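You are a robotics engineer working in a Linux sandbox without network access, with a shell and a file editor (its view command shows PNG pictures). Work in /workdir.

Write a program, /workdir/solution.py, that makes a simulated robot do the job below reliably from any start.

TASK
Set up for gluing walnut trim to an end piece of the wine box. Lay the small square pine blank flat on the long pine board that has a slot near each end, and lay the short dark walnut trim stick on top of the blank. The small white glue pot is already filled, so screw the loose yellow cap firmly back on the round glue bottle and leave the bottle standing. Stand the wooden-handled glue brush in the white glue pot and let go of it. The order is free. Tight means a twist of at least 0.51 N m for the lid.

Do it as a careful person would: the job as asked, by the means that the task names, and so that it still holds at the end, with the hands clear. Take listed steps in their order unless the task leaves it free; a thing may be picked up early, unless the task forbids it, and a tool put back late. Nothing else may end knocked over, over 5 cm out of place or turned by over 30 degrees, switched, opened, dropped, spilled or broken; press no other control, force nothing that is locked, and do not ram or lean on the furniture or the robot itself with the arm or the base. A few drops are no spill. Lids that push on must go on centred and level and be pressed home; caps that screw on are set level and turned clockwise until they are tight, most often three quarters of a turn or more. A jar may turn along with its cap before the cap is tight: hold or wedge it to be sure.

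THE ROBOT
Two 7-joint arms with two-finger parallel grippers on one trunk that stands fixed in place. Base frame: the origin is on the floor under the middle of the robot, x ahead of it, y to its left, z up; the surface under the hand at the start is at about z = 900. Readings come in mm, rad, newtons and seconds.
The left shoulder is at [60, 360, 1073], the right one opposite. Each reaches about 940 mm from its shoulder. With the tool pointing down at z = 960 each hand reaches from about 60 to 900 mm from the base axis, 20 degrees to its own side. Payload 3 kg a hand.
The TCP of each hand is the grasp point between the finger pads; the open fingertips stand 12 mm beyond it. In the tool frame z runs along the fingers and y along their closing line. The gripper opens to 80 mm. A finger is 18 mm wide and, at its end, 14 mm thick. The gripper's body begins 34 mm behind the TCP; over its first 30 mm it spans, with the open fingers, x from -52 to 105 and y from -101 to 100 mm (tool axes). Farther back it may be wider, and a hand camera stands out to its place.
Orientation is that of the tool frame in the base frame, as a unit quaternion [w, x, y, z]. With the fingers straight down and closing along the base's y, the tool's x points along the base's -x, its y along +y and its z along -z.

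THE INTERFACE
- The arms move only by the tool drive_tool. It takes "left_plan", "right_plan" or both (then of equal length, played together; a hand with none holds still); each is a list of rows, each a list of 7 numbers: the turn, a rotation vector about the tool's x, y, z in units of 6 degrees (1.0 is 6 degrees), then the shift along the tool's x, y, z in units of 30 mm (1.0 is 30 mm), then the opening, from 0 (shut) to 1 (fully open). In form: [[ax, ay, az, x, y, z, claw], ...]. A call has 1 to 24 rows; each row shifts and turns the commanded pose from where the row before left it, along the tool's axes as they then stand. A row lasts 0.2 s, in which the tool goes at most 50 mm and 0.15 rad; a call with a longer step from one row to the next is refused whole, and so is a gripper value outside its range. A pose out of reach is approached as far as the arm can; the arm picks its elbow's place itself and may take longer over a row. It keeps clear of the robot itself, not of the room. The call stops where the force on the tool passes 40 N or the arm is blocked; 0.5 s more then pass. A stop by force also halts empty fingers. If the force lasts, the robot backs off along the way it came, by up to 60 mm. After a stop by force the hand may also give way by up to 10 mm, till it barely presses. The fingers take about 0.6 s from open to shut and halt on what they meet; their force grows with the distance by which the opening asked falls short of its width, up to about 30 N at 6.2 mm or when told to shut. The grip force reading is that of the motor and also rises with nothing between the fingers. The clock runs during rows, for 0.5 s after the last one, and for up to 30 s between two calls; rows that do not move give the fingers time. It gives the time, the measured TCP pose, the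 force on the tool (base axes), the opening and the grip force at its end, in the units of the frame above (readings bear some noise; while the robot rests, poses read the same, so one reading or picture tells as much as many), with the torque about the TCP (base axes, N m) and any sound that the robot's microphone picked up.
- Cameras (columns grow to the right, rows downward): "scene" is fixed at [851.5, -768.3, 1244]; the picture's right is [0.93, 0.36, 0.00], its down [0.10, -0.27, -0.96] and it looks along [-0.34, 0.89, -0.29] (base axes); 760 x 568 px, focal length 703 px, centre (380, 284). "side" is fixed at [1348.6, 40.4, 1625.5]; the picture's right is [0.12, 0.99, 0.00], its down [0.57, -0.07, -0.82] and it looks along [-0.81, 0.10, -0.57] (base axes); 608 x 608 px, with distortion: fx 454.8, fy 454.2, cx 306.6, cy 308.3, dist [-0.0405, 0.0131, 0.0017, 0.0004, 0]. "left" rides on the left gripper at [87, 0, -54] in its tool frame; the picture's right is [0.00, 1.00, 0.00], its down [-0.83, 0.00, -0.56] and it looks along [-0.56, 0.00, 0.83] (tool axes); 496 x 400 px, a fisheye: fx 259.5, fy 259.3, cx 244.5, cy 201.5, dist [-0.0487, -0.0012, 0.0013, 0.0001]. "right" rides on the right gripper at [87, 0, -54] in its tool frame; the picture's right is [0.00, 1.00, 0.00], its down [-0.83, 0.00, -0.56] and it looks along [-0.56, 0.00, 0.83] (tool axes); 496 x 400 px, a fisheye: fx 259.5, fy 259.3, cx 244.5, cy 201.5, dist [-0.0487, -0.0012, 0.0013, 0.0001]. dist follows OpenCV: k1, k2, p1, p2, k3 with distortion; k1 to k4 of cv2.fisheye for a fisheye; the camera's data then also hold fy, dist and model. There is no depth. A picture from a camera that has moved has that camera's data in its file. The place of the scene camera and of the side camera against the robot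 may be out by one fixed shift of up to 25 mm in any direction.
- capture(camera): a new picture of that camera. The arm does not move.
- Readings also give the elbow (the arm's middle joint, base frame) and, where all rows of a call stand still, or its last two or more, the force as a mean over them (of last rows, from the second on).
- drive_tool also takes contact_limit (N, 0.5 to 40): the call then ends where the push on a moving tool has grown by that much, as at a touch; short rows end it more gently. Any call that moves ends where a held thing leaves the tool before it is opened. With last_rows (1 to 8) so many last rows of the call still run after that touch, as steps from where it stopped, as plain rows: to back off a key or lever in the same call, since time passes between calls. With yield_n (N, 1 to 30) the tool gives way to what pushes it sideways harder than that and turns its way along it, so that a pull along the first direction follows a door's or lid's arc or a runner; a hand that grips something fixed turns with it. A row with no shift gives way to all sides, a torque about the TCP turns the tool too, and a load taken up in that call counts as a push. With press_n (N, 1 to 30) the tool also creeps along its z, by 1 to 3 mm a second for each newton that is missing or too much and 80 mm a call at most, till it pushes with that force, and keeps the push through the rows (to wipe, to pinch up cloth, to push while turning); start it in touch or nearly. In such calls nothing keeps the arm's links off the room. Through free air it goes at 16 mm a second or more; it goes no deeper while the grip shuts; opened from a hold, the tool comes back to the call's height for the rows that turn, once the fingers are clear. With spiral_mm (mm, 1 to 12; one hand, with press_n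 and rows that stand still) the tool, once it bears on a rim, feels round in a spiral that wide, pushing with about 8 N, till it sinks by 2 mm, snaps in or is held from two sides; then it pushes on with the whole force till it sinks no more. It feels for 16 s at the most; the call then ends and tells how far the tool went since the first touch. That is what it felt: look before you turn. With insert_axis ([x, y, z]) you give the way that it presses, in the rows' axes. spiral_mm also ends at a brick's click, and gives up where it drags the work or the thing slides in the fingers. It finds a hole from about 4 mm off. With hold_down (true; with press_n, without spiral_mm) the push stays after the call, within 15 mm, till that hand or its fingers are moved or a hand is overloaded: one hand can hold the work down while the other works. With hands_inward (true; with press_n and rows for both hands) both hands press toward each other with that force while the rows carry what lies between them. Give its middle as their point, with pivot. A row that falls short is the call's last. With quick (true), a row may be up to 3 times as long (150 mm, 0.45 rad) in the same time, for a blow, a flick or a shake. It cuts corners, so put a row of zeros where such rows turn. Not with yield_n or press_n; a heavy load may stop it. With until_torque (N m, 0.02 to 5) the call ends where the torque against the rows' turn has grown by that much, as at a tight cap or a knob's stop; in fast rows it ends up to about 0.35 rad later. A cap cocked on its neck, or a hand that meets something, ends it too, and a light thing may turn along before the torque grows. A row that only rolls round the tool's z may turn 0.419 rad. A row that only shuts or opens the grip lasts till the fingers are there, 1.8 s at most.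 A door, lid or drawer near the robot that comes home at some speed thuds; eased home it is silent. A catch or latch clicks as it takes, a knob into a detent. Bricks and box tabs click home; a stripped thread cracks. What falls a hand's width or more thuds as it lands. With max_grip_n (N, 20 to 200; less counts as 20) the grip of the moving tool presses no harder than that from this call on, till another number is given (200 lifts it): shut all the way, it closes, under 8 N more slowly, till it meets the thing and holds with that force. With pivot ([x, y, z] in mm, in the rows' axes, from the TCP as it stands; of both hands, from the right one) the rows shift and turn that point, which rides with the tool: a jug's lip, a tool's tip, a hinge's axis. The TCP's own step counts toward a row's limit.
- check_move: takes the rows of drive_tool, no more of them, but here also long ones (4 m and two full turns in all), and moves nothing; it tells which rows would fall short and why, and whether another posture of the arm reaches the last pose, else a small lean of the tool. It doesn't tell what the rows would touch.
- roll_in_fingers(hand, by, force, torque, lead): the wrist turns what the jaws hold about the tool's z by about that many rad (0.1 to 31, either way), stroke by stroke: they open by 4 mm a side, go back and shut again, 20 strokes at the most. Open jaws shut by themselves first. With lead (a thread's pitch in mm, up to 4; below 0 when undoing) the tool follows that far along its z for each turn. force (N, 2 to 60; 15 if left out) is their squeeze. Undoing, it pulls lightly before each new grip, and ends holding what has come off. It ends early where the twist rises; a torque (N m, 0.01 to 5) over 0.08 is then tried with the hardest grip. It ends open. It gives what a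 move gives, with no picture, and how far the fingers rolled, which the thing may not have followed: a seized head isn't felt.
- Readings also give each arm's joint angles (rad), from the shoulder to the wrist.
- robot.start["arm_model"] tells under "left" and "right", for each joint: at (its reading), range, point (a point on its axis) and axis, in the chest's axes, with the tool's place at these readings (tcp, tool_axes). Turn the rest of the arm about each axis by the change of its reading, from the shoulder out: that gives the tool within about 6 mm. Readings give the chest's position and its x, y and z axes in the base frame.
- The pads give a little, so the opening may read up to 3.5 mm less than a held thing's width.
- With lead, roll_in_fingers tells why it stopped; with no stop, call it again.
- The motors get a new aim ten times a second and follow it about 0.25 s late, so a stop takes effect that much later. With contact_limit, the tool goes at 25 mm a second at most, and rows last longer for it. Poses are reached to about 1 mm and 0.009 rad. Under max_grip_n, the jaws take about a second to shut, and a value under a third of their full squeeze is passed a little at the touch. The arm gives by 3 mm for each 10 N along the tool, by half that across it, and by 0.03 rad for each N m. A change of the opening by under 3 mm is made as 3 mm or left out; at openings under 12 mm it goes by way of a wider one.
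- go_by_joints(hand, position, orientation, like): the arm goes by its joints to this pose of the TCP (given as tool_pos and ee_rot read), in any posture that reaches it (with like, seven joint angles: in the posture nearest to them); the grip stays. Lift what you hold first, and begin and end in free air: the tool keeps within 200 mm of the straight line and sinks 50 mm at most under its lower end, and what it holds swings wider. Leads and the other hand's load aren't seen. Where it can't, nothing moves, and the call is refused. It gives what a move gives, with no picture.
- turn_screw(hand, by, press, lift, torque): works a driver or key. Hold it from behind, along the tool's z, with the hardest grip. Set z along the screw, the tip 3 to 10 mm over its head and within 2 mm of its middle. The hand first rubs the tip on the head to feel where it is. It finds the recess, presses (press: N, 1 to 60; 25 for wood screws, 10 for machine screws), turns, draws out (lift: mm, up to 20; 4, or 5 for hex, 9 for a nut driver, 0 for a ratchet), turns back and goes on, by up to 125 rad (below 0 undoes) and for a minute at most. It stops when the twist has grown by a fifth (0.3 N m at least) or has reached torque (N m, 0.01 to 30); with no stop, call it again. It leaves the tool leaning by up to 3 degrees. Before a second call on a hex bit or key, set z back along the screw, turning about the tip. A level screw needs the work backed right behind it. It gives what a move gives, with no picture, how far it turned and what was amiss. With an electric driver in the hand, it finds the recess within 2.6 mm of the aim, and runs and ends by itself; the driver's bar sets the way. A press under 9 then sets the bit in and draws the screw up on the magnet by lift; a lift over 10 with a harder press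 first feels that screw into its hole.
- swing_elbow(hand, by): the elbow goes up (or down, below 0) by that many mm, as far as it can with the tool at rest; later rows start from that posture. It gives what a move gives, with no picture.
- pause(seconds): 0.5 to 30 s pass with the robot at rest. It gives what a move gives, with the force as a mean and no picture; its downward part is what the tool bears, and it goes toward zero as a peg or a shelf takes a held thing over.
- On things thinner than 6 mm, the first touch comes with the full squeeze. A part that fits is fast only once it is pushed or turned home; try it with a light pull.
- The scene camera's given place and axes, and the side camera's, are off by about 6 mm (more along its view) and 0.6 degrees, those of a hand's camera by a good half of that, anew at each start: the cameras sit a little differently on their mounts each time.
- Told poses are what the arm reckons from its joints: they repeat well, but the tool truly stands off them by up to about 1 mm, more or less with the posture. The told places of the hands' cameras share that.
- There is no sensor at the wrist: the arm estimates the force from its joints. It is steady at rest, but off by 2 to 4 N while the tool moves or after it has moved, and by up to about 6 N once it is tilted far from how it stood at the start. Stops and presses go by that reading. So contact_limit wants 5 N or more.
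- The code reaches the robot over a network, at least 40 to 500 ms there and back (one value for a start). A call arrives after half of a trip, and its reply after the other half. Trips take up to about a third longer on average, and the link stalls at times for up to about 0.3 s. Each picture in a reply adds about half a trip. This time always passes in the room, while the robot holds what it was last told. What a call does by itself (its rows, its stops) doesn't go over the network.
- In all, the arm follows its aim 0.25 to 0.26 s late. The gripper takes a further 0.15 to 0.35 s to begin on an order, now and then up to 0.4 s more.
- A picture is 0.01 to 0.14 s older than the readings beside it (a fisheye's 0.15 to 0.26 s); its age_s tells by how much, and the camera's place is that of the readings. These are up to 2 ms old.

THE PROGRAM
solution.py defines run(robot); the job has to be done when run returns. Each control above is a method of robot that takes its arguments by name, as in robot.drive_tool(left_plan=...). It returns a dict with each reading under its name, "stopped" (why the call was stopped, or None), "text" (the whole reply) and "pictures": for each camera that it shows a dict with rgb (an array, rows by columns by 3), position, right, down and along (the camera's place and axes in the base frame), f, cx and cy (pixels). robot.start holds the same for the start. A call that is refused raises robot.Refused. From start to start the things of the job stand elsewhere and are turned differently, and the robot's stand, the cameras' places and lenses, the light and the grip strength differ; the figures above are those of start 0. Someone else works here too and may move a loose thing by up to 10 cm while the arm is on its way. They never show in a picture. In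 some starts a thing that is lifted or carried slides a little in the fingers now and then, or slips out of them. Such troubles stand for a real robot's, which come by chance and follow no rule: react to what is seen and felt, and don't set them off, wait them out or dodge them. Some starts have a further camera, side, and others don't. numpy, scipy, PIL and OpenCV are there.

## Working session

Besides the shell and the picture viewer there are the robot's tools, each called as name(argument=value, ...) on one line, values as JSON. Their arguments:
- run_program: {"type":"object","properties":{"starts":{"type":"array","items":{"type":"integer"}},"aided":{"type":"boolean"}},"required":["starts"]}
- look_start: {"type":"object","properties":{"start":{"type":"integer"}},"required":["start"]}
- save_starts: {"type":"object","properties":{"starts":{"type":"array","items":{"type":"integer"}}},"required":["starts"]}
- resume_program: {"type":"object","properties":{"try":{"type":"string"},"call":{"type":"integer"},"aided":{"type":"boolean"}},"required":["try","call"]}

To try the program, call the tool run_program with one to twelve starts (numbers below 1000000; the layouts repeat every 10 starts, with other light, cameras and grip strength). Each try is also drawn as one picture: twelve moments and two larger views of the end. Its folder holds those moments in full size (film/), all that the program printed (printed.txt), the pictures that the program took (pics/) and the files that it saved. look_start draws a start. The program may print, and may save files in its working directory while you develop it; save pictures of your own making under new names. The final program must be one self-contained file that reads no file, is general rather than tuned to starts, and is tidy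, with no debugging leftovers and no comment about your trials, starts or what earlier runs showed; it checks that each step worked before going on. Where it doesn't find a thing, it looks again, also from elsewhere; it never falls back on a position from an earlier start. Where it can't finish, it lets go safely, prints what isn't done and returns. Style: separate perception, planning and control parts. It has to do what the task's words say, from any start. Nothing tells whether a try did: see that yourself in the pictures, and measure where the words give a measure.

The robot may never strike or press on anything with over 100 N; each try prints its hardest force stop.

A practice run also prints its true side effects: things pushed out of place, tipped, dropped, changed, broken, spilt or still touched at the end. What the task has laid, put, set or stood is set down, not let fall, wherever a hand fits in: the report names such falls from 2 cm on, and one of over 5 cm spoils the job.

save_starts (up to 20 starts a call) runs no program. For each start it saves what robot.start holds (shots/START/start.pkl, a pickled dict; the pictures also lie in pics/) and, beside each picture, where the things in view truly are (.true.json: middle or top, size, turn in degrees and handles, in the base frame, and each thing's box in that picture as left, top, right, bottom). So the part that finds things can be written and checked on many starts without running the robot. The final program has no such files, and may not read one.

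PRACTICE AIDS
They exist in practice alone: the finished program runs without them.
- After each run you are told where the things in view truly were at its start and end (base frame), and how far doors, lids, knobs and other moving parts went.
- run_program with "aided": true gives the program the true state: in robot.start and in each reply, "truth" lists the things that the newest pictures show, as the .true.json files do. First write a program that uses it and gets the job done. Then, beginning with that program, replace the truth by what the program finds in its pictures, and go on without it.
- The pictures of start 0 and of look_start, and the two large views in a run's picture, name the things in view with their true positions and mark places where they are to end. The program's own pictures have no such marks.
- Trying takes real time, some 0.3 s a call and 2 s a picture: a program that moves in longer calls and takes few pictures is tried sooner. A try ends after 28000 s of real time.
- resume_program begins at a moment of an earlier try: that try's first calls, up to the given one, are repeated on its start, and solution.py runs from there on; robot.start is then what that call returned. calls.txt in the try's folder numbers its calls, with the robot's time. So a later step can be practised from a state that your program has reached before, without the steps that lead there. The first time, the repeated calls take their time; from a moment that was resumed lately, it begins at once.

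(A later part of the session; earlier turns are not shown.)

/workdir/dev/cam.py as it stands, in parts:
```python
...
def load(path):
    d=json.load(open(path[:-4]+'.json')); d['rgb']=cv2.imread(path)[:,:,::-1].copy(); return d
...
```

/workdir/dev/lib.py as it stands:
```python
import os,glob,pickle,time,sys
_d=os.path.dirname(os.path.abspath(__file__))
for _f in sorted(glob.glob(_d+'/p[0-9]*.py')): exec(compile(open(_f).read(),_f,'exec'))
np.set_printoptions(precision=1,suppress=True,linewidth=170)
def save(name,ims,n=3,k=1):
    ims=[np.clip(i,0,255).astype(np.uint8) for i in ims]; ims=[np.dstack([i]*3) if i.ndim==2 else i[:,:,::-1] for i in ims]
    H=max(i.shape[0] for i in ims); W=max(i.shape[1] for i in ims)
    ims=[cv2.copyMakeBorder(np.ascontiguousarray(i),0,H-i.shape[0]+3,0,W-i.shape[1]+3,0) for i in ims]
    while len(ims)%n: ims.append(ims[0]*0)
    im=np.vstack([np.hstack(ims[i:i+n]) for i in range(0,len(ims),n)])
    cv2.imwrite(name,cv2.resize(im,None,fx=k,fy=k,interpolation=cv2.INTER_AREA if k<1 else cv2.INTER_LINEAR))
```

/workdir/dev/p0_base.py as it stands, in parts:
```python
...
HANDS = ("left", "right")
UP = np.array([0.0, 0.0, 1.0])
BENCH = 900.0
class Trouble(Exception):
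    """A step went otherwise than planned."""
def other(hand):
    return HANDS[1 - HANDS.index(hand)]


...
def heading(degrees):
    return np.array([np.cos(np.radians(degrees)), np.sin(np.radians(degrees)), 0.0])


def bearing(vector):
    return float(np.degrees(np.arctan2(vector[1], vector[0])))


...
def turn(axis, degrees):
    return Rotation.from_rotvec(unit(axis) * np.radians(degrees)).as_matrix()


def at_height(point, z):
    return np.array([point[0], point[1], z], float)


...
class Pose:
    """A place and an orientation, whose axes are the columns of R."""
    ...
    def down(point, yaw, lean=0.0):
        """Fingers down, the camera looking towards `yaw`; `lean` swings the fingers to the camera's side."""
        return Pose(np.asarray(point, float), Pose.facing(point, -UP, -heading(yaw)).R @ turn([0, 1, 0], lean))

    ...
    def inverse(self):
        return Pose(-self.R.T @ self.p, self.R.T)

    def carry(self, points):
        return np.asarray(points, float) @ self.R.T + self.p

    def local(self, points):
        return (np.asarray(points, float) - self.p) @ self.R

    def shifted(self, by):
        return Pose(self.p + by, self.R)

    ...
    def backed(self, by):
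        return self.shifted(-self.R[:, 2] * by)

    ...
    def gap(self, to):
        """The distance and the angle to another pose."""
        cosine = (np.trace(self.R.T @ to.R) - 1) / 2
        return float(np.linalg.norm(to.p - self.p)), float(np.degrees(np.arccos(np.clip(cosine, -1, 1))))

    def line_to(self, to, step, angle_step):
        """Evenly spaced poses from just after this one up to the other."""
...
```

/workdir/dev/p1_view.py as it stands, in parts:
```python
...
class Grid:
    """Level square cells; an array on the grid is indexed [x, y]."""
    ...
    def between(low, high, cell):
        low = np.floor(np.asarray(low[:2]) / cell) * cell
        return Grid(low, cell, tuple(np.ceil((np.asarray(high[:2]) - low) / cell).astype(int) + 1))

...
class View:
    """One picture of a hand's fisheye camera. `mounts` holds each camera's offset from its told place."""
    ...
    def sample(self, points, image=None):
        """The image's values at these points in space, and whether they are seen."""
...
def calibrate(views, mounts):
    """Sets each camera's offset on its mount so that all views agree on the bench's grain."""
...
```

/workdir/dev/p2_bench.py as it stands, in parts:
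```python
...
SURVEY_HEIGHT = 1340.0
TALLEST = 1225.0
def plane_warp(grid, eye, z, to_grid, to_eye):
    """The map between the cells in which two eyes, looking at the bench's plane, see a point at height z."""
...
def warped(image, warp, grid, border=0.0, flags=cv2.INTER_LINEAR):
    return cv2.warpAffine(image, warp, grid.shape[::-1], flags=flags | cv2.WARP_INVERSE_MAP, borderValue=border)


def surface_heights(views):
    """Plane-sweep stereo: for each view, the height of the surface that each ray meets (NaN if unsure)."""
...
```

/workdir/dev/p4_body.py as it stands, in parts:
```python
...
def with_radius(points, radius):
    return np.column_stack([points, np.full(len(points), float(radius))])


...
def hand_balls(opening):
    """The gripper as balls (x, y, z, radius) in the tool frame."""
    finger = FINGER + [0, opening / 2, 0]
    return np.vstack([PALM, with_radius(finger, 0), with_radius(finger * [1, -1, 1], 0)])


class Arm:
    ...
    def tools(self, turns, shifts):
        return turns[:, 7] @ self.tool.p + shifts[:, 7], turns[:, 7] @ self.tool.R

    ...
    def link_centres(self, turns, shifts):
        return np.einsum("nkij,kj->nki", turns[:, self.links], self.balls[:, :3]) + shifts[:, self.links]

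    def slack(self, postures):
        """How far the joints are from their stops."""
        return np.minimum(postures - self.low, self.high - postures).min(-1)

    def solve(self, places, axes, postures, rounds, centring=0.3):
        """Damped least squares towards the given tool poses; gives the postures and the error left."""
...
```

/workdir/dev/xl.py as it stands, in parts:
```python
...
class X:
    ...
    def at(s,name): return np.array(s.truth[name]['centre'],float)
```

View /tmp/a.png

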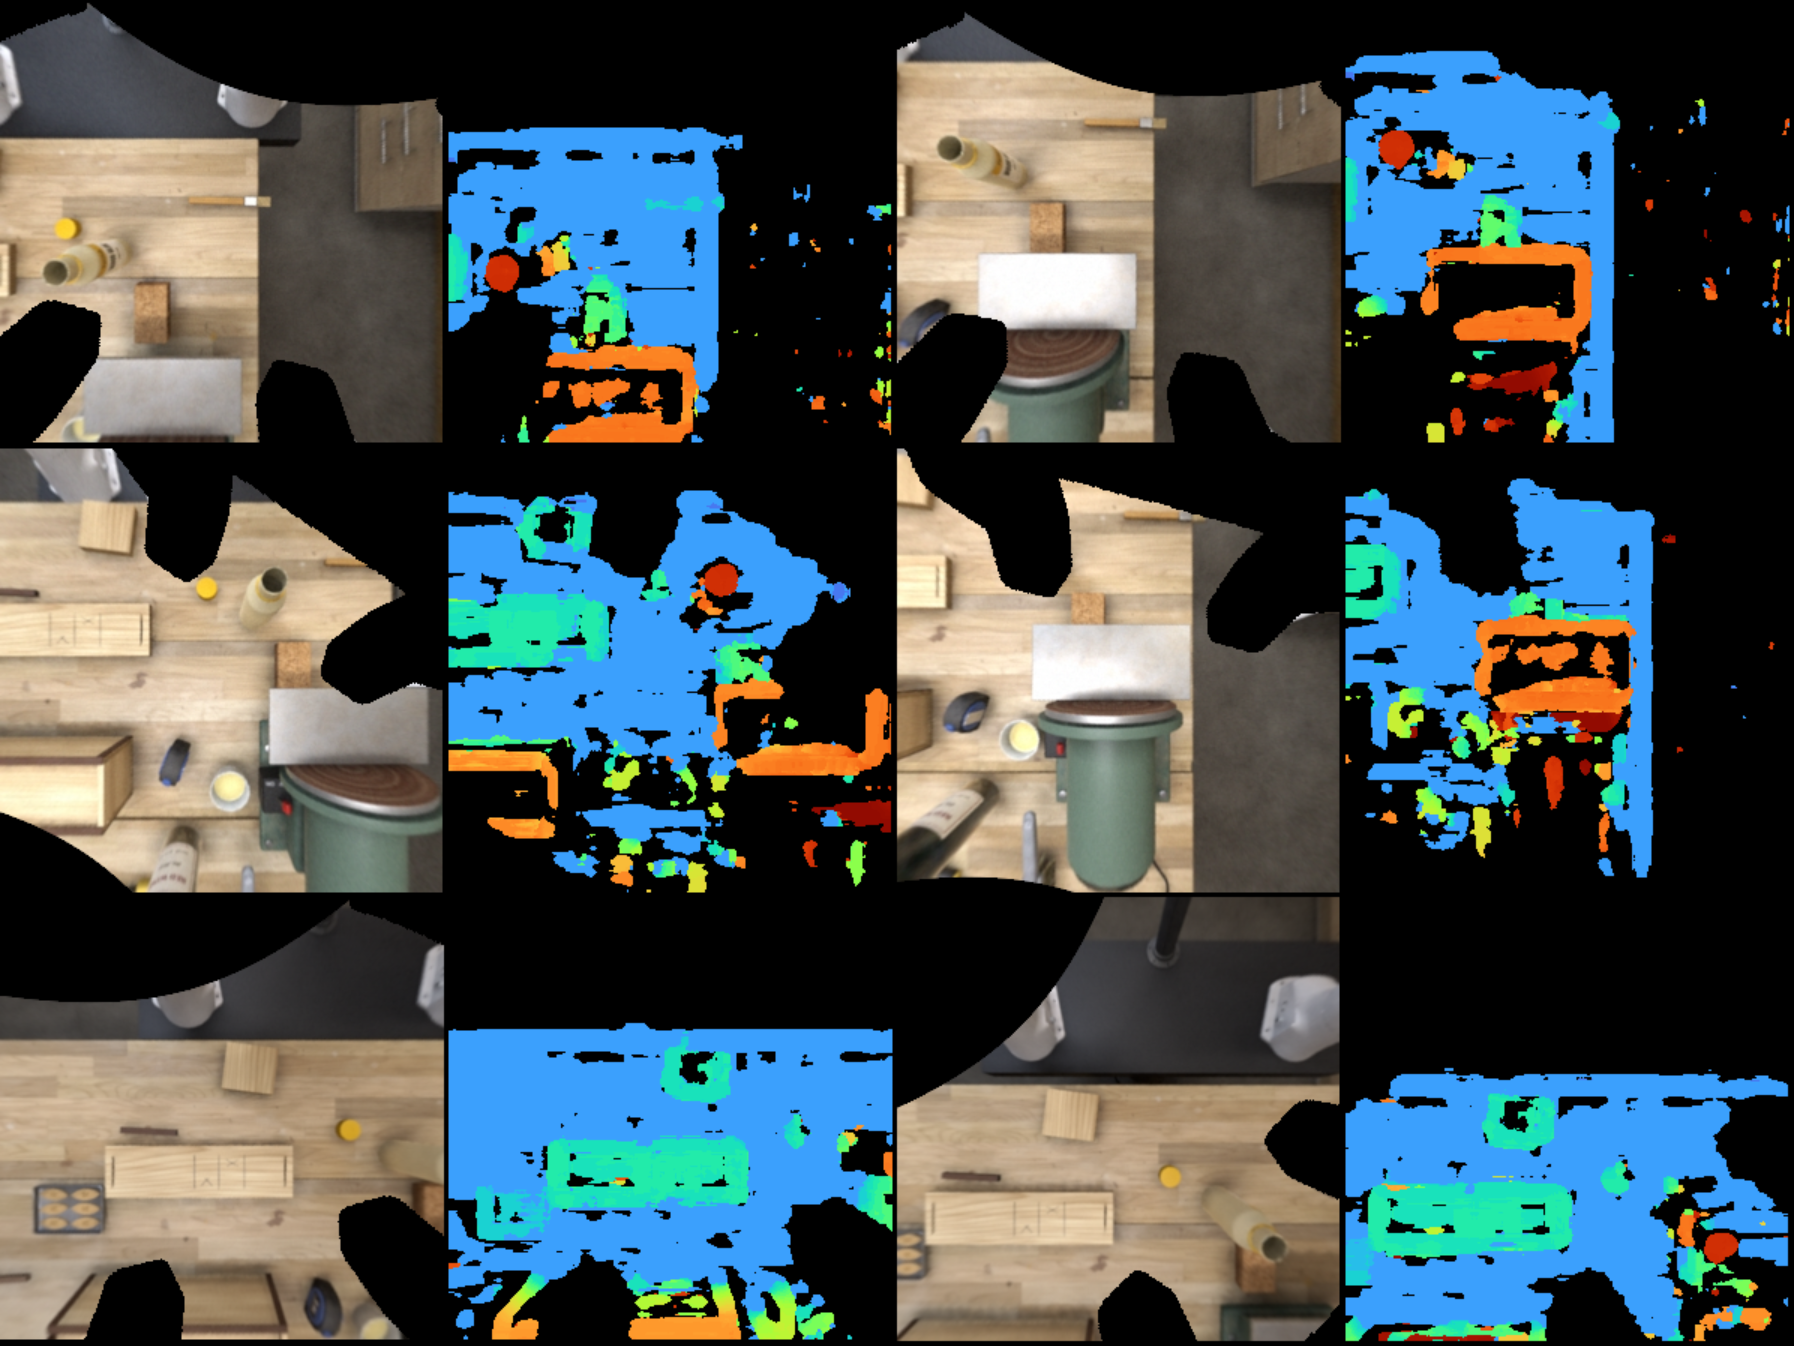

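```bash
cd /workdir/dev; cat >> p2_bench.py <<'E'


@dataclass(frozen=True)
class Bench:
    """`front` lies on the front edge with x inward; `bare` and `heights` tell what stands in each cell."""
    front: Pose
    grid: Grid
    bare: np.ndarray
    heights: np.ndarray

    def depth(self, points):
        return (np.asarray(points) - self.front.p) @ self.front.R[:, 0]


def front_edge(views, top):
    """The straight side of the bench's top that faces the robot, from points on the top."""
    def support(inward):
        depths = top @ heading(inward)
        nearest = np.percentile(depths, 0.3)
        return (depths < nearest + 25).sum() * (nearest > 0)

    inward = max(range(-120, 121), key=support)
    frame = Pose(at_height(heading(inward) * np.percentile(top @ heading(inward), 0.3), BENCH), turn(UP, inward))
    reach = frame.local(top)
    along = np.arange(*np.percentile(reach[reach[:, 0] < 40, 1], [2, 98]), 8.0)
    across = np.arange(-30.0, 70.0)
    lines = frame.carry(np.dstack([*np.meshgrid(across, along), np.zeros((len(along), len(across)))]))
    found = []
    for view in views:
        rgb, seen = view.sample(lines)
        step = ndimage.gaussian_filter1d(rgb[..., 0] * 2 - rgb[..., 2], 1.5, axis=1, order=1)
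        good = seen.all(1) & (np.linalg.norm((lines[:, 0] - view.pose.p)[:, :2], axis=1) < 380)
        found += zip(along[good], across[step.argmax(1)[good]])
    along, across = np.array(found).T
    line = [0.0, np.median(across)]
    for scale in (5.0, 1.0):
        line = optimize.least_squares(lambda k: np.polyval(k, along) - across, line, loss="cauchy", f_scale=scale).x
    return frame @ Pose(np.array([line[1], 0.0, 0.0]), turn(UP, -np.degrees(np.arctan(line[0]))))


def map_bench(views):
    """Carves away the space that rays pass through on their way to a surface; what is left may be solid."""
    surfaces = surface_heights(views)
    eyes = np.array([eye for eye, *_ in surfaces])
    grid = Grid.between(eyes.min(0) - 400, eyes.max(0) + 400, 5.0)
    levels = np.arange(BENCH + 6, 1140, 6.0)
    passed, met = np.zeros((2, len(levels), *grid.shape), np.uint8)
    for eye, own_grid, height, _ in surfaces:
        for level, z in enumerate(levels):
            surface = warped(height, plane_warp(grid, UP * 1e9, z, own_grid, eye), grid, np.nan, cv2.INTER_NEAREST)
            passed[level] += surface < z - 2
            met[level] += np.abs(surface - z) < 5
    free = (passed >= 2) | (passed > met)
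    heights = np.where(free.any(0), levels[free.argmax(0)] - 6, TALLEST)
    solid = (met >= 2) & (met > passed)
    heights = np.maximum(heights, (solid * levels[:, None, None]).max(0))
    parts, _ = ndimage.label(ndimage.binary_opening((heights == BENCH) & (passed[0] >= 2), iterations=2))
    if not parts.any():
        raise Trouble("the bench is not in sight")
    bare = parts == np.bincount(parts.ravel())[1:].argmax() + 1
    front = front_edge(views, grid.points(BENCH)[bare])
    return Bench(front, grid, bare & (front.local(grid.points(BENCH))[..., 0] > 0), heights)
E
cat > p3_things.py <<'E'
# ---------------------------------------------------------------- perception: the things of the job

SIZES = {"blank": (90.0, 100.0, 18.0), "board": (360.0, 100.0, 18.0), "trim": (110.0, 12.0, 10.0),
         "brush": (160.0, 19.0, 11.0), "bottle": (58.0, 58.0, 168.0), "cap": (40.0, 40.0, 20.0),
         "pot": (72.0, 72.0, 40.0)}
ROUND = ("bottle", "cap", "pot")


@dataclass(frozen=True)
class Thing:
    """`foot` is the middle of the underside; the brush's yaw points to its bristles."""
    name: str
    foot: np.ndarray
    yaw: float = 0.0
    score: float = 0.0

    @property
    def size(self):
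        return np.array(SIZES[self.name])

    @property
    def frame(self):
        return Pose(self.foot, turn(UP, self.yaw))

    @property
    def top(self):
        return self.foot + UP * self.size[2]

    def distance(self, points):
        """From points to the thing's surface; below zero inside it."""
        beyond = np.abs(self.frame.local(points) - UP * self.size[2] / 2) - self.size / 2
        if self.name in ROUND:
            radial = np.linalg.norm((points - self.foot)[..., :2], axis=-1) - self.size[0] / 2
            beyond = np.stack([radial, beyond[..., 2]], -1)
        return np.linalg.norm(np.maximum(beyond, 0), axis=-1) + np.minimum(beyond.max(-1), 0)
E
cat > p5_plan.py <<'E'
# ---------------------------------------------------------------- planning: free space and motions

HAND_HULL = np.array([[0, 62, -68, 48], [0, -62, -68, 48], [-8, 0, -68, 52], [90, 0, -60, 26],
                      [0, 34, -10, 30], [0, -34, -10, 30]], float)
NO_LOAD = np.zeros((0, 4))
ROOMY = 30.0


class Space:
    """Distances to the bench, to its clutter and to the things of the job."""

    def __init__(self, bench=None, things=()):
        self.bench, self.things = bench, dict(things)
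        if bench is not None:
            cells = bench.grid.points(BENCH)
            along = bench.front.local(cells)[..., 1]
            ends = along[bench.bare].min() - 30, along[bench.bare].max() + 30
            self.clutter = np.where((bench.depth(cells) > 0) & (along > ends[0]) & (along < ends[1]), bench.heights, BENCH)
            for thing in self.things.values():
                self.clutter[thing.distance(cells + UP * (thing.foot[2] - BENCH)) < 25] = BENCH
            self.clutter = ndimage.grey_opening(self.clutter, (3, 3))
            levels = np.arange(BENCH + 5, TALLEST + 60, 10.0)
            self.field = ndimage.distance_transform_edt(self.clutter[..., None] < levels, (5, 5, 10)).astype(np.float32)

    def to_bench(self, points):
        if self.bench is None:
            return points[..., 2] - TALLEST + ROOMY
        above, before = points[..., 2] - BENCH, -self.bench.depth(points)
        outside = np.hypot(np.maximum(above, 0), np.maximum(before, 0))
        return np.minimum(outside + np.minimum(np.maximum(above, before), 0), points[..., 2] - 745)

    def to_clutter(self, points):
        if self.bench is None:
            return np.full(points.shape[:-1], np.inf)
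        index = np.moveaxis(self.bench.grid.index(points), -1, 0)
        level = (points[..., 2] - BENCH - 5) / 10
        above = np.maximum(level - self.field.shape[2] + 1, 0) * 10
        return ndimage.map_coordinates(self.field, [*index, level], order=1, mode="nearest") - 5 + above

    def room(self, points, radii, touching=()):
        """The least gap between balls and anything that stands on the bench."""
        gaps = self.to_clutter(points)
        for name, thing in self.things.items():
            if name not in touching:
                gaps = np.minimum(gaps, thing.distance(points))
        return (gaps - radii).min(-1)


@dataclass(frozen=True)
class Stop:
    """A pose that the tool goes to in a straight line, with this opening, this load and these contacts allowed."""
    pose: Pose
    opening: float = 80.0
    touching: tuple = ()
    load: np.ndarray = field(default_factory=lambda: NO_LOAD)


@dataclass
class Plan:
    """One way of doing a step: named stops for a hand, what is to be said against it, and what was chosen."""
    hand: str
    stops: dict
    cost: float = 0.0
    choice: tuple = ()
    postures: dict = None


def placed(balls, places, axes):
    return balls[:, :3] @ axes.transpose(0, 2, 1) + places[:, None]


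def stacked(poses):
    return np.array([pose.p for pose in poses]), np.array([pose.R for pose in poses])


class Planner:
    """Tries plans against the arms' reach and the space, and finds routes between postures."""

    def __init__(self, arms):
        self.arms, self.space = arms, Space()
        self.random = np.random.default_rng(0)

    def scatter(self, hand, posture, count, spread=1.0):
        arm = self.arms[hand]
        noise = self.random.normal(size=(count, 7)) * [0.6, 0.4, 0.6, 0.4, 1.3, 0.6, 1.5] * spread
        return np.clip(posture + noise, arm.low + 0.15, arm.high - 0.15)

    def body(self, hand, posture):
        """The whole arm as balls."""
        arm = self.arms[hand]
        frames = arm.frames(posture[None])
        centres = np.vstack([arm.link_centres(*frames)[0], placed(HAND_HULL, *arm.tools(*frames))[0]])
        return np.column_stack([centres, np.concatenate([arm.balls[:, 3], HAND_HULL[:, 3]])])

    def tool_room(self, places, axes, stop):
        """For each pose, the gap of the hand and its load to the things, and the hand's gap to the bench."""
        hand = hand_balls(stop.opening)
        balls = np.vstack([hand, stop.load])
        points = placed(balls, places, axes)
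        to_bench = (self.space.to_bench(points[:, :len(hand)]) - hand[:, 3]).min(1)
        return self.space.room(points, balls[:, 3], stop.touching), to_bench

    def arm_room(self, hand, postures, others):
        """For each posture, the gap of the arm to the space, to its own base and to the balls `others`."""
        arm = self.arms[hand]
        frames = arm.frames(postures)
        centres, radii = arm.link_centres(*frames), arm.balls[:, 3]
        upper, lower, wrist = arm.links >= 2, arm.links >= 3, arm.links >= 5
        room = np.minimum(self.space.room(centres[:, upper], radii[upper]),
                          (self.space.to_bench(centres[:, lower]) - radii[lower]).min(1))
        hull = placed(HAND_HULL, *arm.tools(*frames))

        def apart(mine, theirs, their_radii):
            points = np.hstack([centres[:, mine], hull])
            gaps = np.linalg.norm(points[:, :, None] - theirs[..., None, :, :], axis=-1) - their_radii
            return (gaps.min(2) - np.concatenate([radii[mine], HAND_HULL[:, 3]])).min(1)

        others = np.vstack([others, STAND])
        room = np.minimum(room, apart(lower, others[:, :3], others[:, 3]) - 10)
        return np.minimum(room, apart(wrist, centres[:, ~lower], radii[~lower]) - 10)

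    def trace(self, plan):
        """The plan's poses, the index of each stop among them and the hand's least gap; None if it collides."""
        stops = list(plan.stops.values())
        poses, marks, least = [], [], np.inf
        for before, stop in zip([None] + stops, stops):
            leg = before.pose.line_to(stop.pose, 30, 12) if before else [stop.pose]
            room, to_bench = self.tool_room(*stacked(poses[-1:] + leg), stop)
            if room.min() < 0 or to_bench.min() < -1:
                return None
            poses, least = poses + leg, min(least, room.min())
            marks.append(len(poses) - 1)
        return poses, marks, least

    def follow(self, hand, traced, posture, others, anew):
        """The traced plans that the arm can follow, each with its best postures."""
        arm, count = self.arms[hand], 10 if anew else 1
        length = max(len(poses) for _, poses, *_ in traced)
        tracks = [stacked(poses + poses[-1:] * (length - len(poses))) for _, poses, *_ in traced]
        places, axes = (np.array(part) for part in zip(*tracks))
        owner = np.repeat(np.arange(len(traced)), count)
        seeds = np.vstack([posture, self.scatter(hand, arm.at, count - 1)])
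        ways = np.tile(seeds, (len(traced), 1))[:, None]
        rooms = np.array([least for *_, least in traced])[owner]
        for step in range(length):
            fresh = anew and step == 0
            now, error = arm.solve(places[owner, step], axes[owner, step], ways[:, -1], 40 if fresh else 4, 0.3 if fresh else 0.05)
            good = (error < 3) & (arm.slack(now) > 0.1) & (fresh | (np.abs(now - ways[:, -1]).max(1) < 0.6))
            room = self.arm_room(hand, now[good], others) - 8 if good.any() else np.zeros(0)
            rooms[good] = np.minimum(rooms[good], room)
            good &= rooms > 0
            owner, rooms, ways = owner[good], rooms[good], np.hstack([ways, now[:, None]])[good]
            if not good.any():
                return []
        costs = (0.25 * np.abs(ways[:, 1] - posture).max(1) + 4 * np.maximum(0.4 - arm.slack(ways[:, 1:]).min(1), 0)
                 + 2 * np.maximum(1 - rooms / ROOMY, 0) ** 2)
        plans = []
        for index in np.unique(owner):
            plan, _, marks, _ = traced[index]
            best = np.flatnonzero(owner == index)[costs[owner == index].argmin()]
            plans.append(replace(plan, cost=plan.cost + costs[best], postures=dict(zip(plan.stops, ways[best, 1:][marks]))))
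        return plans

    def feasible(self, plans, postures, bodies, anew=True):
        """Yields the plans that work, the better ones first. With `anew` the arm may first change its posture."""
        def near(plan):
            shoulder = self.arms[plan.hand].shoulder
            return all(np.linalg.norm(stop.pose.backed(207).p - shoulder) < 800 for stop in plan.stops.values())

        traces = ((plan, self.trace(plan)) for plan in sorted(filter(near, plans), key=lambda plan: plan.cost))
        traced = ((plan, *trace) for plan, trace in traces if trace)
        while batch := list(itertools.islice(traced, 32)):
            good = []
            for hand in HANDS:
                own = [entry for entry in batch if entry[0].hand == hand]
                good += self.follow(hand, own, postures[hand], bodies[other(hand)], anew) if own else []
            yield from sorted(good, key=lambda plan: plan.cost)

    def route(self, hand, start, goal, stop, others):
        """Postures to pass on the way from start to goal, keeping well clear of everything."""
        arm = self.arms[hand]

        def gaps(postures):
            room, to_bench = self.tool_room(*arm.tools(*arm.frames(postures)), replace(stop, touching=()))
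            return np.minimum(np.minimum(room, to_bench), self.arm_room(hand, postures, others))

        ends = gaps(np.array([start, goal]))

        def clear(a, b):
            line = np.linspace(a, b, int(np.abs(b - a).max() / 0.09) + 2)
            allowed = [gap - 3 + 60 * np.abs(line - end).max(1) for gap, end in zip(ends, (start, goal))]
            return (gaps(line) > np.minimum(np.minimum(*allowed), ROOMY + 10)).all()

        if clear(start, goal):
            return [goal]
        shares = self.random.random((300, 1))
        vias = self.scatter(hand, start + shares * (goal - start) - [0, 0.25, 0, 0, 0, 0, 0], 300, 0.7)
        vias = sorted(vias[gaps(vias) > 2 * ROOMY], key=lambda via: np.linalg.norm(via - start) + np.linalg.norm(via - goal))
        outward, inward = [], []
        for via in vias[:80]:
            out, back = clear(start, via), clear(via, goal)
            if out and back:
                return [via, goal]
            outward, inward = outward + [via] * int(out), inward + [via] * int(back)
        for first, second in itertools.product(outward[:10], inward[:10]):
            if clear(first, second):
                return [first, second, goal]
        return None
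E
cat > p6_rig.py <<'E'
# ---------------------------------------------------------------- control

BRISK, STEADY, SLOW = 32.0, 14.0, 5.0


class Rig:
    """The robot's calls, in terms of poses. Paces are in mm for each row."""

    def __init__(self, robot):
        self.robot, self.readings = robot, dict(robot.start)
        self.claws = {hand: min(1.0, self.width(hand) / 80) for hand in HANDS}
        self.mounts = {hand: Pose(np.zeros(3), np.eye(3)) for hand in HANDS}

    def call(self, control, **arguments):
        try:
            reply = getattr(self.robot, control)(**arguments)
        except self.robot.Refused as refusal:
            raise Trouble(f"{control} was refused: {refusal}") from refusal
        self.readings.update(reply)
        return reply

    def pose(self, hand):
        w, x, y, z = self.readings[hand + "_ee_rot"]
        return Pose(np.array(self.readings[hand + "_tool_pos"], float), Rotation.from_quat([x, y, z, w]).as_matrix())

    def posture(self, hand):
        return np.array(self.readings[hand + "_joint angles"], float)

    def width(self, hand):
        return float(self.readings[hand + "_width"])

    def rows(self, hand, poses):
        rows = []
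        for before, after in zip([self.pose(hand)] + poses, poses):
            step = before.inverse() @ after
            spin = Rotation.from_matrix(step.R).as_rotvec() / np.radians(6)
            rows.append([float(value) for value in (*spin, *step.p / 30, self.claws[hand])])
        return rows

    def drive(self, hand, poses, **options):
        """Runs the tool through closely spaced poses; tells why it was stopped, if it was."""
        rows = self.rows(hand, poses)
        for first in range(0, len(rows), 24):
            stopped = self.call("drive_tool", **{hand + "_plan": rows[first:first + 24]}, **options)["stopped"]
            if stopped:
                return stopped
        return None

    def move(self, hand, goal, pace=BRISK, within=4.0):
        """Goes straight to a pose through free air, and corrects until it is there."""
        for _ in range(4):
            stopped = self.drive(hand, self.pose(hand).line_to(goal, pace, min(8.0, pace / 2)))
            if stopped:
                raise Trouble(f"the {hand} hand was stopped: {stopped}")
            distance, angle = self.pose(hand).gap(goal)
            if distance <= within and angle <= max(within, 0.7):
                return
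            pace = min(pace, STEADY)
        if distance > max(within, 2.5) or angle > max(within, 2):
            raise Trouble(f"the {hand} hand fell short by {distance:.0f} mm and {angle:.0f} degrees")

    def jaws(self, hand, opening, rows=1):
        """Sets the opening (0 grips) and gives the width reached."""
        self.claws[hand] = min(1.0, opening / 80)
        self.drive(hand, [self.pose(hand)] * rows)
        return self.width(hand)

    def swing(self, hand, pose, posture):
        """Goes by the joints to a posture nearby."""
        x, y, z, w = Rotation.from_matrix(pose.R).as_quat().tolist()
        reply = self.call("go_by_joints", hand=hand, position=pose.p.tolist(), orientation=[w, x, y, z], like=posture.tolist())
        if reply["stopped"]:
            raise Trouble(f"the {hand} arm was stopped: {reply['stopped']}")

    def look(self, hand):
        self.call("pause", seconds=0.5)
        return View(hand, self.call("capture", camera=hand)["pictures"][hand], self.width(hand), self.mounts)
E
cat > p7_job.py <<'E'
# ---------------------------------------------------------------- the job: moving about and looking

def eye_over(point, yaw, tilt=0.0, distance=0.0):
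    """The tool's pose whose camera looks at a point from a distance, `tilt` away from straight down towards `yaw`."""
    pose = Pose.down(np.zeros(3), yaw, 34 - tilt)
    camera = pose @ CAMERA
    return pose.shifted(point - camera.p - camera.R[:, 2] * distance)


class Worker:
    """Moves the arms along checked ways and keeps track of where things are."""

    def __init__(self, robot):
        self.rig = Rig(robot)
        chest = Pose(np.array(robot.start["chest position"], float), np.array(robot.start["chest axes"], float).T)
        self.arms = {hand: Arm(robot.start["arm_model"][hand], chest) for hand in HANDS}
        self.planner = Planner(self.arms)
        self.rests = {hand: self.rest_posture(hand) for hand in HANDS}
        self.views = []

    @property
    def things(self):
        return self.planner.space.things

    @property
    def bench(self):
        return self.planner.space.bench

    def rest_posture(self, hand):
        arm = self.arms[hand]
        outward = 50 * np.sign(arm.shoulder[1])
        pose = Pose.down(at_height(arm.shoulder + 380 * heading(outward), 1330), outward)
        return arm.solve(pose.p[None], pose.R[None], arm.at[None], 40)[0][0]

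    def body(self, hand):
        return self.planner.body(hand, self.rig.posture(hand))

    def feasible(self, plans, bodies=None, anew=True):
        """The plans that work, with the other arm at rest unless its body is given."""
        bodies = {hand: self.planner.body(hand, self.rests[hand]) for hand in HANDS} | (bodies or {})
        return self.planner.feasible(plans, {hand: self.rig.posture(hand) for hand in HANDS}, bodies, anew)

    def travel(self, hand, goal, load=NO_LOAD):
        """Brings the arm to a posture in short hops; tells whether there was a way."""
        arm = self.arms[hand]
        stop = Stop(None, self.rig.width(hand), load=load)
        for _ in range(4):
            start = self.rig.posture(hand)
            route = self.planner.route(hand, start, goal, stop, self.body(other(hand)))
            if route is None:
                return False
            hops = []
            for a, b in zip([start] + route, route):
                count = int((np.abs(b - a) / [0.7, 0.6, 0.7, 0.7, 1.0, 0.9, 2.0]).max()) + 1
                hops += list(np.linspace(a, b, count + 1)[1:])
            for done, hop in enumerate(hops, 1):
                self.rig.swing(hand, arm.pose(hop), hop)
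                if done < len(hops) and np.abs(self.rig.posture(hand) - hop).max() > 0.3:
                    break
            else:
                return True
        return False

    def rest(self, hand):
        if np.abs(self.rig.posture(hand) - self.rests[hand]).max() > 0.3 and not self.travel(hand, self.rests[hand]):
            raise Trouble(f"the {hand} arm finds no way to its rest")

    def begin(self, plans, busy=()):
        """Brings a hand to the first stop of the first plan that it finds a way to."""
        for plan in itertools.islice(plans, 8):
            if other(plan.hand) not in busy:
                self.rest(other(plan.hand))
            if self.travel(plan.hand, next(iter(plan.postures.values()))):
                return plan
        return None

    def survey_from(self, hand, eye, yaw):
        plans = [Plan(hand, {"eye": Stop(eye_over(eye, yaw + swing, tilt))}, abs(swing) / 60 + tilt / 30)
                 for swing in range(-135, 181, 45) for tilt in (0, 15)]
        if self.begin(self.feasible(plans)):
            self.views.append(self.rig.look(hand))

    def stations(self):
        """Places for survey pictures on a triangular lattice: (hand, eye, yaw)."""
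        stations = []
        for row, column in itertools.product(range(-1, 5), range(-6, 7)):
            eye = np.array([50 + 170.0 * row, 200.0 * column + 100 * (row % 2), SURVEY_HEIGHT])
            hand = "left" if eye[1] >= 0 else "right"
            outward = (eye - self.arms[hand].shoulder)[:2]
            if 260 < np.linalg.norm(outward) < 770 and (row > 0 or abs(eye[1]) > 500):
                yaw = bearing(outward) + (180 if np.linalg.norm(outward) > 600 else 90 * (column % 3 - 1))
                stations.append((hand, eye, yaw))
        return stations

    def visit(self, stations):
        for hand in HANDS:
            left = [station for station in stations if station[0] == hand]
            while left:
                here = self.rig.pose(hand).p
                self.survey_from(*left.pop(int(np.argmin([np.linalg.norm(eye - here) for _, eye, _ in left]))))
E
cat > s2.py <<'E'
import pickle,time
def run(robot):
    w=Worker(robot); rig=w.rig; truth={}
    call=rig.call; pics=[]
    def logged(c,**a):
        t=time.time(); r=call(c,**a)
        for x in r.get('truth') or []:
            if 'centre' in x: truth[x['name']]=x
        if c=='go_by_joints':
            h=a['hand']; e=np.abs(rig.posture(h)-a['like']).max()
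            print(c,h,rig.readings['t'],round(time.time()-t,1),'dq',round(e,2),'dp',round(np.linalg.norm(rig.pose(h).p-a['position']),1))
        if c=='capture': pics.append((a['camera'],r['pictures'][a['camera']],rig.width(a['camera']),dict(truth)))
        return r
    rig.call=logged
    starts=[rig.pose(h).p for h in HANDS]
    for h in HANDS: rig.move(h,Pose(at_height(rig.pose(h).p,1300),rig.pose(h).R))
    left=w.stations()
    due=[s for s in left if min(np.linalg.norm((s[1]-p)[:2]) for p in starts)<215]
    while due:
        left=[s for s in left if not any(s is d for d in due)]
        w.visit(due); calibrate(w.views,rig.mounts); b=map_bench(w.views)
        top=b.grid.points(BENCH)[b.bare]
        T=np.array([truth[n]['centre'] for n in('square pine blank','slotted pine board','short walnut trim','round glue bottle','lid','glue brush','glue pot') if n in truth])
        due=[s for s in left if np.linalg.norm((top-s[1])[:,:2],axis=1).min()<90 and (len(T)<7 or np.linalg.norm((T-s[1])[:,:2],axis=1).min()<330)]
        print('round',len(w.views),b.front.p,bearing(b.front.R[:,0]),len(due))
    n=len(pics)
    # close looks, above the true places
    things={k:Thing(k,at_height(truth[v]['centre'],BENCH),truth[v]['yaw']) for k,v in dict(blank='square pine blank',board='slotted pine board',trim='short walnut trim',bottle='round glue bottle',cap='lid',brush='glue brush',pot='glue pot').items() if v in truth}
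    w.planner.space=Space(b,things)
    rng=np.random.default_rng(int(abs(starts[0][1])*10))
    for k,t in things.items():
        for H in (110,):
            y0=rng.uniform(0,360)
            plans=[Plan(h,{'a':Stop(Pose.down(at_height(t.top,max(1130,t.top[2]+H+20)),y0+y,l)),'b':Stop(Pose.down(t.top+UP*(H if k!='bottle' else 60),y0+y,l),80,load=with_radius(PALM[:,:3],30))},y/100+abs(l)/20) for h in HANDS for y in range(0,360,45) for l in (0,-20,20)]
            p=w.begin(w.feasible(plans))
            if p is None: print('no look',k); continue
            rig.look(p.hand); rig.move(p.hand,p.stops['b'].pose,STEADY); print(k,'dq',np.abs(rig.posture(p.hand)-p.postures['b']).max().round(2)); rig.look(p.hand); rig.move(p.hand,p.stops['a'].pose)
    pickle.dump((robot.start,pics,n),open('survey.pkl','wb'))
E
cat > /tmp/t.py <<'E'
import sys; sys.path.insert(0,'/workdir/dev')
from lib import *
ims=[]
def col(h):
    c=cv2.applyColorMap(np.uint8(np.clip(np.sqrt(np.maximum(np.nan_to_num(h)-895,0)/330)*255,0,255)),cv2.COLORMAP_TURBO); return c[...,::-1]
for S in (1,2):
    st,data,truth=pickle.load(open(f'/workdir/runs/009_start{S}/survey.pkl','rb'))
    M={h:Pose(np.zeros(3),np.eye(3)) for h in HANDS}
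    V=[View(h,p,r[h+'_width'],M) for h,p,r in data[:22]]
    calibrate(V,M)
    t=time.time(); b=map_bench(V); print(time.time()-t,b.front.p,bearing(b.front.R[:,0]))
    things={k:Thing(k,at_height(truth[v]['centre'],BENCH),truth[v]['yaw']) for k,v in dict(blank='square pine blank',board='slotted pine board',trim='short walnut trim',bottle='round glue bottle',cap='lid',brush='glue brush',pot='glue pot').items() if v in truth}
    t=time.time(); sp=Space(b,things); print(time.time()-t)
    ims+=[col(b.heights),col(sp.clutter)*(1-0.5*b.bare[...,None])]
save('/tmp/a.png',ims,2,1.8)
class R: start=st
w=Worker(R); print(w.rests); S=w.stations(); print(len(S))
for h,eye,yaw in S[::3]:
    t=time.time()
    plans = [Plan(h, {"eye": Stop(eye_over(eye, yaw + swing, tilt))}, abs(swing) / 60 + tilt / 30) for swing in range(-135, 181, 45) for tilt in (0, 15)]
    p=next(w.feasible(plans),None); t1=time.time()
    r=p and w.planner.route(h,w.rests[h],p.postures['eye'],Stop(None),w.planner.body(other(h),w.rests[other(h)]))
    print(h,eye,round(yaw),p and (round(p.cost,2),p.postures['eye'],r and len(r)),round(t1-t,2),round(time.time()-t1,2))
E
python3 /tmp/t.py
```

```text
7.04769229888916 [221.9   0.  900. ] -0.01988672888919639
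0.6326148509979248
7.134090900421143 [332.5 332.5 900. ] 44.94634042477708
0.6195080280303955
{'left': array([-0.4, -0.5, -0.3,  1.9, -0.1,  1.8,  0.2]), 'right': array([-0.1, -0.6, -0.5,  1.9, -0.3,  1.8,  0.3])}
46
right [ -120. -1100.  1340.] 76 None 0.02 0.0
left [-120.  700. 1340.] 28 (np.float64(0.2), array([-0.7, -0.6, -0.7,  2.1, -0.8,  2. , -0.9]), 1) 0.04 0.0
right [   50. -1000.  1340.] 89 (np.float64(1.15), array([-0.1, -0.8, -1.1,  2. , -1. ,  1.1, -2.5]), 2) 0.03 0.03
left [  50. 1000. 1340.] 271 (np.float64(0.61), array([-0.1, -0.7, -1.1,  2. , -1. ,  1. , -2.5]), 1) 0.03 0.0
right [ 220. -700. 1340.] 25 (np.float64(0.39), array([ 0.5, -0.8, -0.8,  2.1, -0.9,  2.2, -0.7]), 1) 0.04 0.0
left [ 220.  700. 1340.] -25 (np.float64(0.2), array([ 0.2, -0.6, -0.6,  2.1, -0.8,  2. , -0.9]), 1) 0.04 0.0
right [  390. -1000.  1340.] 117 (np.float64(1.49), array([-0.3,  0.2, -0.7,  1.5, -0.3,  1.1, -2.1]), 2) 0.02 0.03
right [ 390. -400. 1340.] -7 (np.float64(0.19), array([ 0.3, -0.2, -0.3,  1.8, -0. ,  2.1,  0.1]), 1) 0.04 0.0
left [ 390.  200. 1340.] -26 (np.float64(0.17), array([ 0.2, -0.1,  0.2,  1.6,  0. ,  2.1, -0. ]), 1) 0.04 0.0
left [ 390.  800. 1340.] 53 (np.float64(1.08), array([-0.6,  0.5, -0.2,  0.9, -0.3,  2.2, -0.8]), 1) 0.04 0.0
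right [ 560. -700. 1340.] 146 (np.float64(0.84), array([ 0.7, -0.7, -1. ,  2.1, -0.9,  1. , -2.6]), 2) 0.03 0.03
right [ 560. -100. 1340.] 117 (np.float64(0.52), array([ 0.2,  0.1,  0.6,  1.6, -0.6,  1.7, -1.3]), 1) 0.04 0.0
left [ 560.  500. 1340.] 106 (np.float64(0.33), array([-1.2, -0.1,  0.6,  1.7,  0.6,  1.7,  1.2]), 2) 0.04 0.03
right [ 730. -600. 1340.] 160 (np.float64(0.86), array([ 1.4, -0.7, -1.4,  1.7, -1. ,  1. , -2.6]), 2) 0.02 0.03
left [ 730.    0. 1340.] 152 (np.float64(0.73), array([-0.2,  0.2,  0.8,  1.6, -0.2,  0.8, -3. ]), 2) 0.02 0.03
left [ 730.  600. 1340.] 200 (np.float64(0.65), array([-1.7,  0.7,  1.7,  1.7, -1. ,  1. , -2.6]), 2) 0.02 0.04
```

View /tmp/a.png

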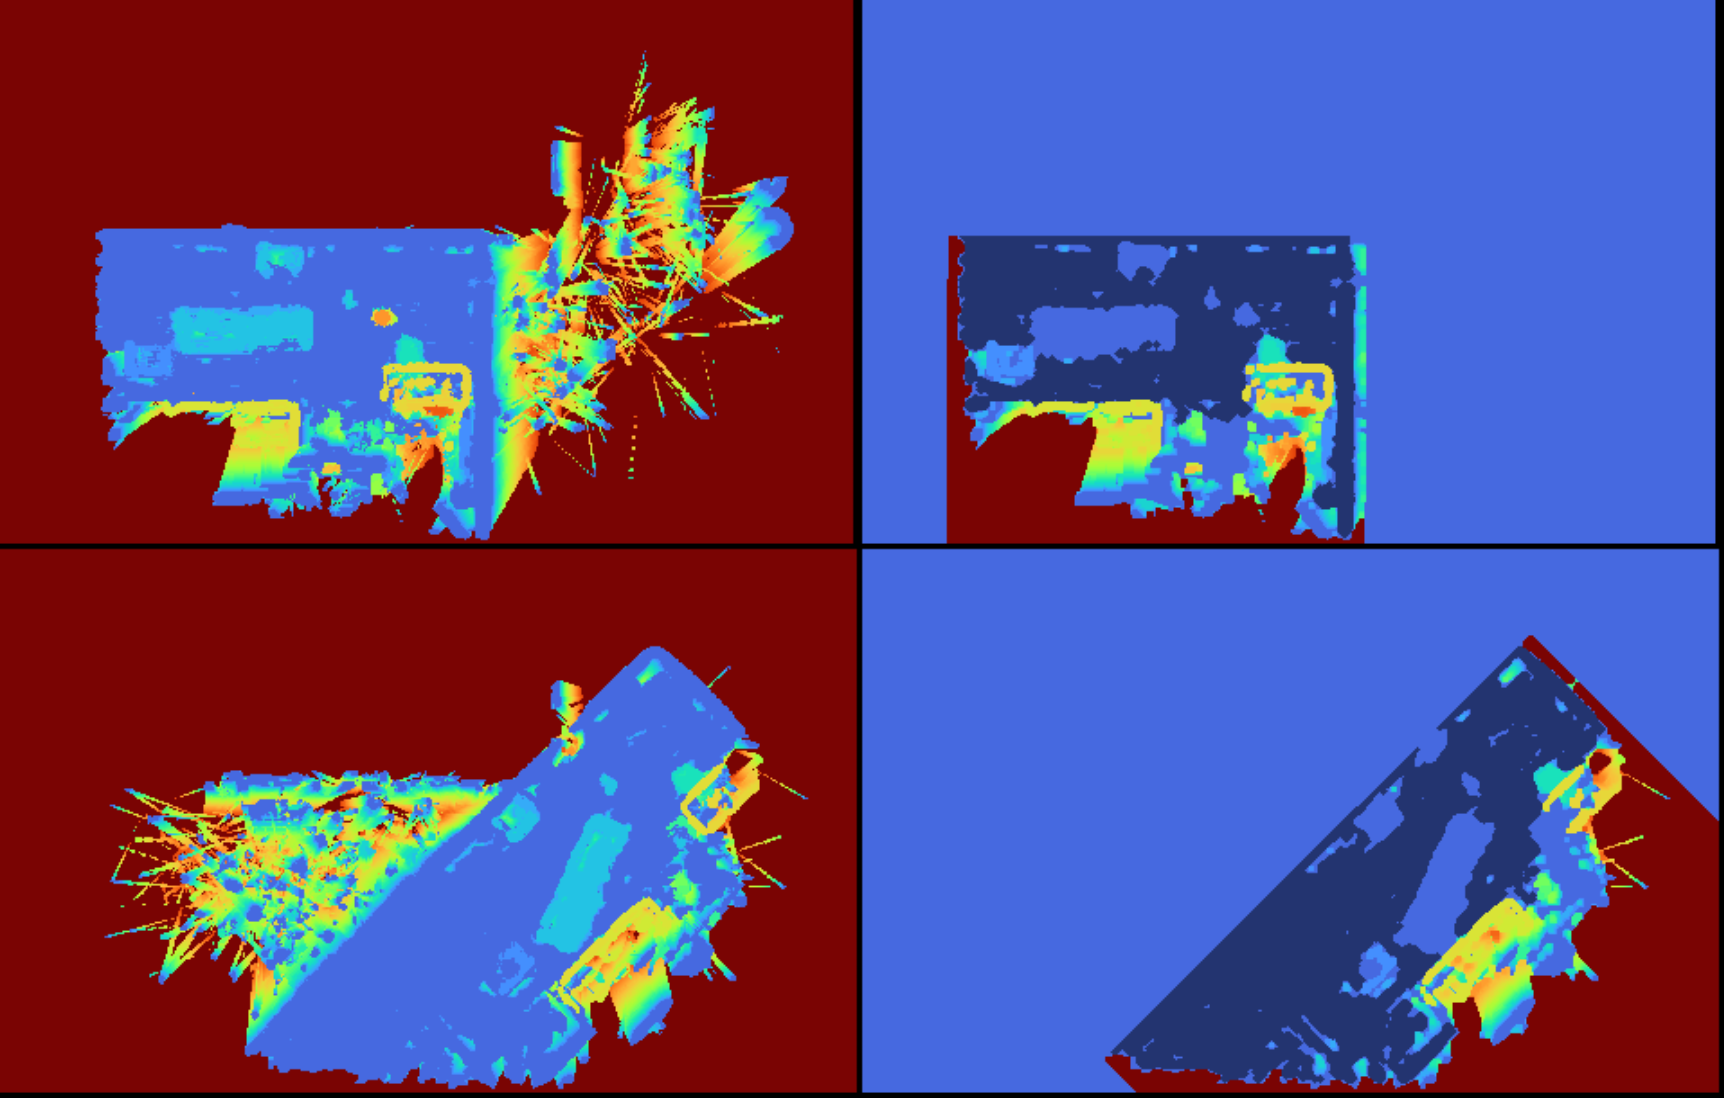

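```bash
cd /workdir/dev; cat > /tmp/t.py <<'E'
import sys; sys.path.insert(0,'/workdir/dev')
from lib import *
np.set_printoptions(precision=2)
st,data,truth=pickle.load(open(f'/workdir/runs/009_start1/survey.pkl','rb'))
class R: start=st
w=Worker(R)
prev={}
for h,p,r in data[:22]:
    q=np.array(r[h+'_joint angles']); A=w.arms[h]; P=A.pose(q); e=r[h+'_ee_rot']; T=Pose(np.array(r[h+'_tool_pos']),Rotation.from_quat([*e[1:],e[0]]).as_matrix())
    mine=''
    if h in prev:
        x=prev[h][None]
        for s in A.pose(prev[h]).line_to(T,30,12): x,_=A.solve(s.p[None],s.R[None],x,4,0.0)
        mine=x[0]
    prev[h]=q
    print(h,q,mine,np.round(P.gap(T),1))
E
python3 /tmp/t.py; grep -h "   q " /workdir/runs/00[678]*/printed.txt | head
```

```text
left [-0.31 -0.78 -0.98  1.79 -0.45  2.08  0.61]  [0.4 0.1]
left [ 0.03 -0.62 -0.95  1.81 -0.35  2.    0.46] [ 0.03 -0.62 -0.95  1.81 -0.35  2.    0.47] [0.4 0.2]
left [ 0.31 -0.46 -0.83  1.82 -0.24  1.96  0.3 ] [ 0.32 -0.46 -0.84  1.82 -0.24  1.96  0.31] [0.7 0.2]
left [ 0.52 -0.35 -0.63  1.83 -0.15  1.92  0.19] [ 0.54 -0.35 -0.64  1.83 -0.15  1.93  0.19] [0.5 0.1]
left [ 0.73 -0.29 -0.39  1.83 -0.07  1.91  0.1 ] [ 0.74 -0.29 -0.4   1.83 -0.08  1.91  0.1 ] [0.9 0.1]
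left [ 0.97 -0.27 -0.15  1.83 -0.04  1.91  0.04] [ 0.96 -0.27 -0.14  1.83 -0.03  1.91  0.04] [0.9 0.1]
left [ 0.56  0.27 -0.49  1.21  0.11  2.02 -0.08] [ 0.6   0.28 -0.54  1.21  0.12  2.02 -0.09] [0.3 0. ]
left [ 0.62 -0.03 -0.31  1.64 -0.34  1.58 -1.43] [ 0.65 -0.03 -0.34  1.64 -0.34  1.57 -1.43] [0.6 0.1]
left [ 1.11 -0.29 -0.45  2.12 -0.23  0.7  -2.99] [ 1.03 -0.29 -0.38  2.12 -0.19  0.7  -3.02] [0.6 0.1]
left [ 0.95 -0.32 -0.62  2.11 -0.3   0.72 -2.94] [ 0.93 -0.32 -0.6   2.11 -0.29  0.72 -2.94] [0.3 0.2]
left [ 0.73 -0.36 -0.72  2.11 -0.4   0.74 -2.87] [ 0.74 -0.36 -0.73  2.1  -0.41  0.74 -2.87] [0.6 0.1]
left [ 0.54 -0.41 -0.85  2.1  -0.51  0.76 -2.8 ] [ 0.52 -0.41 -0.84  2.1  -0.49  0.76 -2.81] [0.4 0.1]
left [ 0.3  -0.47 -0.93  2.09 -0.61  0.81 -2.73] [ 0.3  -0.48 -0.93  2.09 -0.62  0.81 -2.73] [0.5 0.1]
left [ 0.05 -0.53 -0.99  2.08 -0.71  0.85 -2.67] [ 0.06 -0.54 -0.99  2.08 -0.72  0.85 -2.67] [0.7 0.1]
left [-0.2  -0.63 -1.04  2.07 -0.82  0.91 -2.61] [-0.2  -0.62 -1.04  2.07 -0.81  0.9  -2.62] [0.8 0.1]
right [-0.33 -0.29 -0.38  1.83 -0.07  1.91  0.1 ]  [0.7 0.1]
right [-0.11 -0.27 -0.13  1.83 -0.02  1.92  0.03] [-0.11 -0.27 -0.13  1.83 -0.02  1.92  0.03] [0.3 0.1]
right [ 0.12 -0.27  0.12  1.83  0.02  1.91 -0.03] [ 0.12 -0.27  0.12  1.83  0.02  1.91 -0.03] [0.2 0.1]
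right [ 0.34 -0.29  0.37  1.83  0.07  1.92 -0.1 ] [ 0.34 -0.29  0.37  1.83  0.07  1.91 -0.1 ] [0.5 0.1]
right [ 0.08  0.25  0.11  1.21 -0.02  2.02  0.02] [ 0.08  0.25  0.11  1.21 -0.02  2.02  0.02] [1.2 0.1]
right [ 0.05 -0.03  0.    1.64  0.33  1.57  1.44] [ 0.06 -0.03 -0.    1.64  0.33  1.57  1.45] [0.4 0.2]
right [-1.31 -1.27  0.95  2.    1.51  1.71  2.07] [-0.31 -0.38  0.7   2.08  0.56  0.89  2.04] [0.9 0. ]
   q [0.876, -0.429, 0.25, 2.929, -1.904, 1.223, 1.021]
   q [0.679, 0.021, 0.531, 2.375, -1.916, 1.276, -0.698]
   q [0.681, 0.024, 0.534, 2.372, -1.915, 1.286, -0.702]
```

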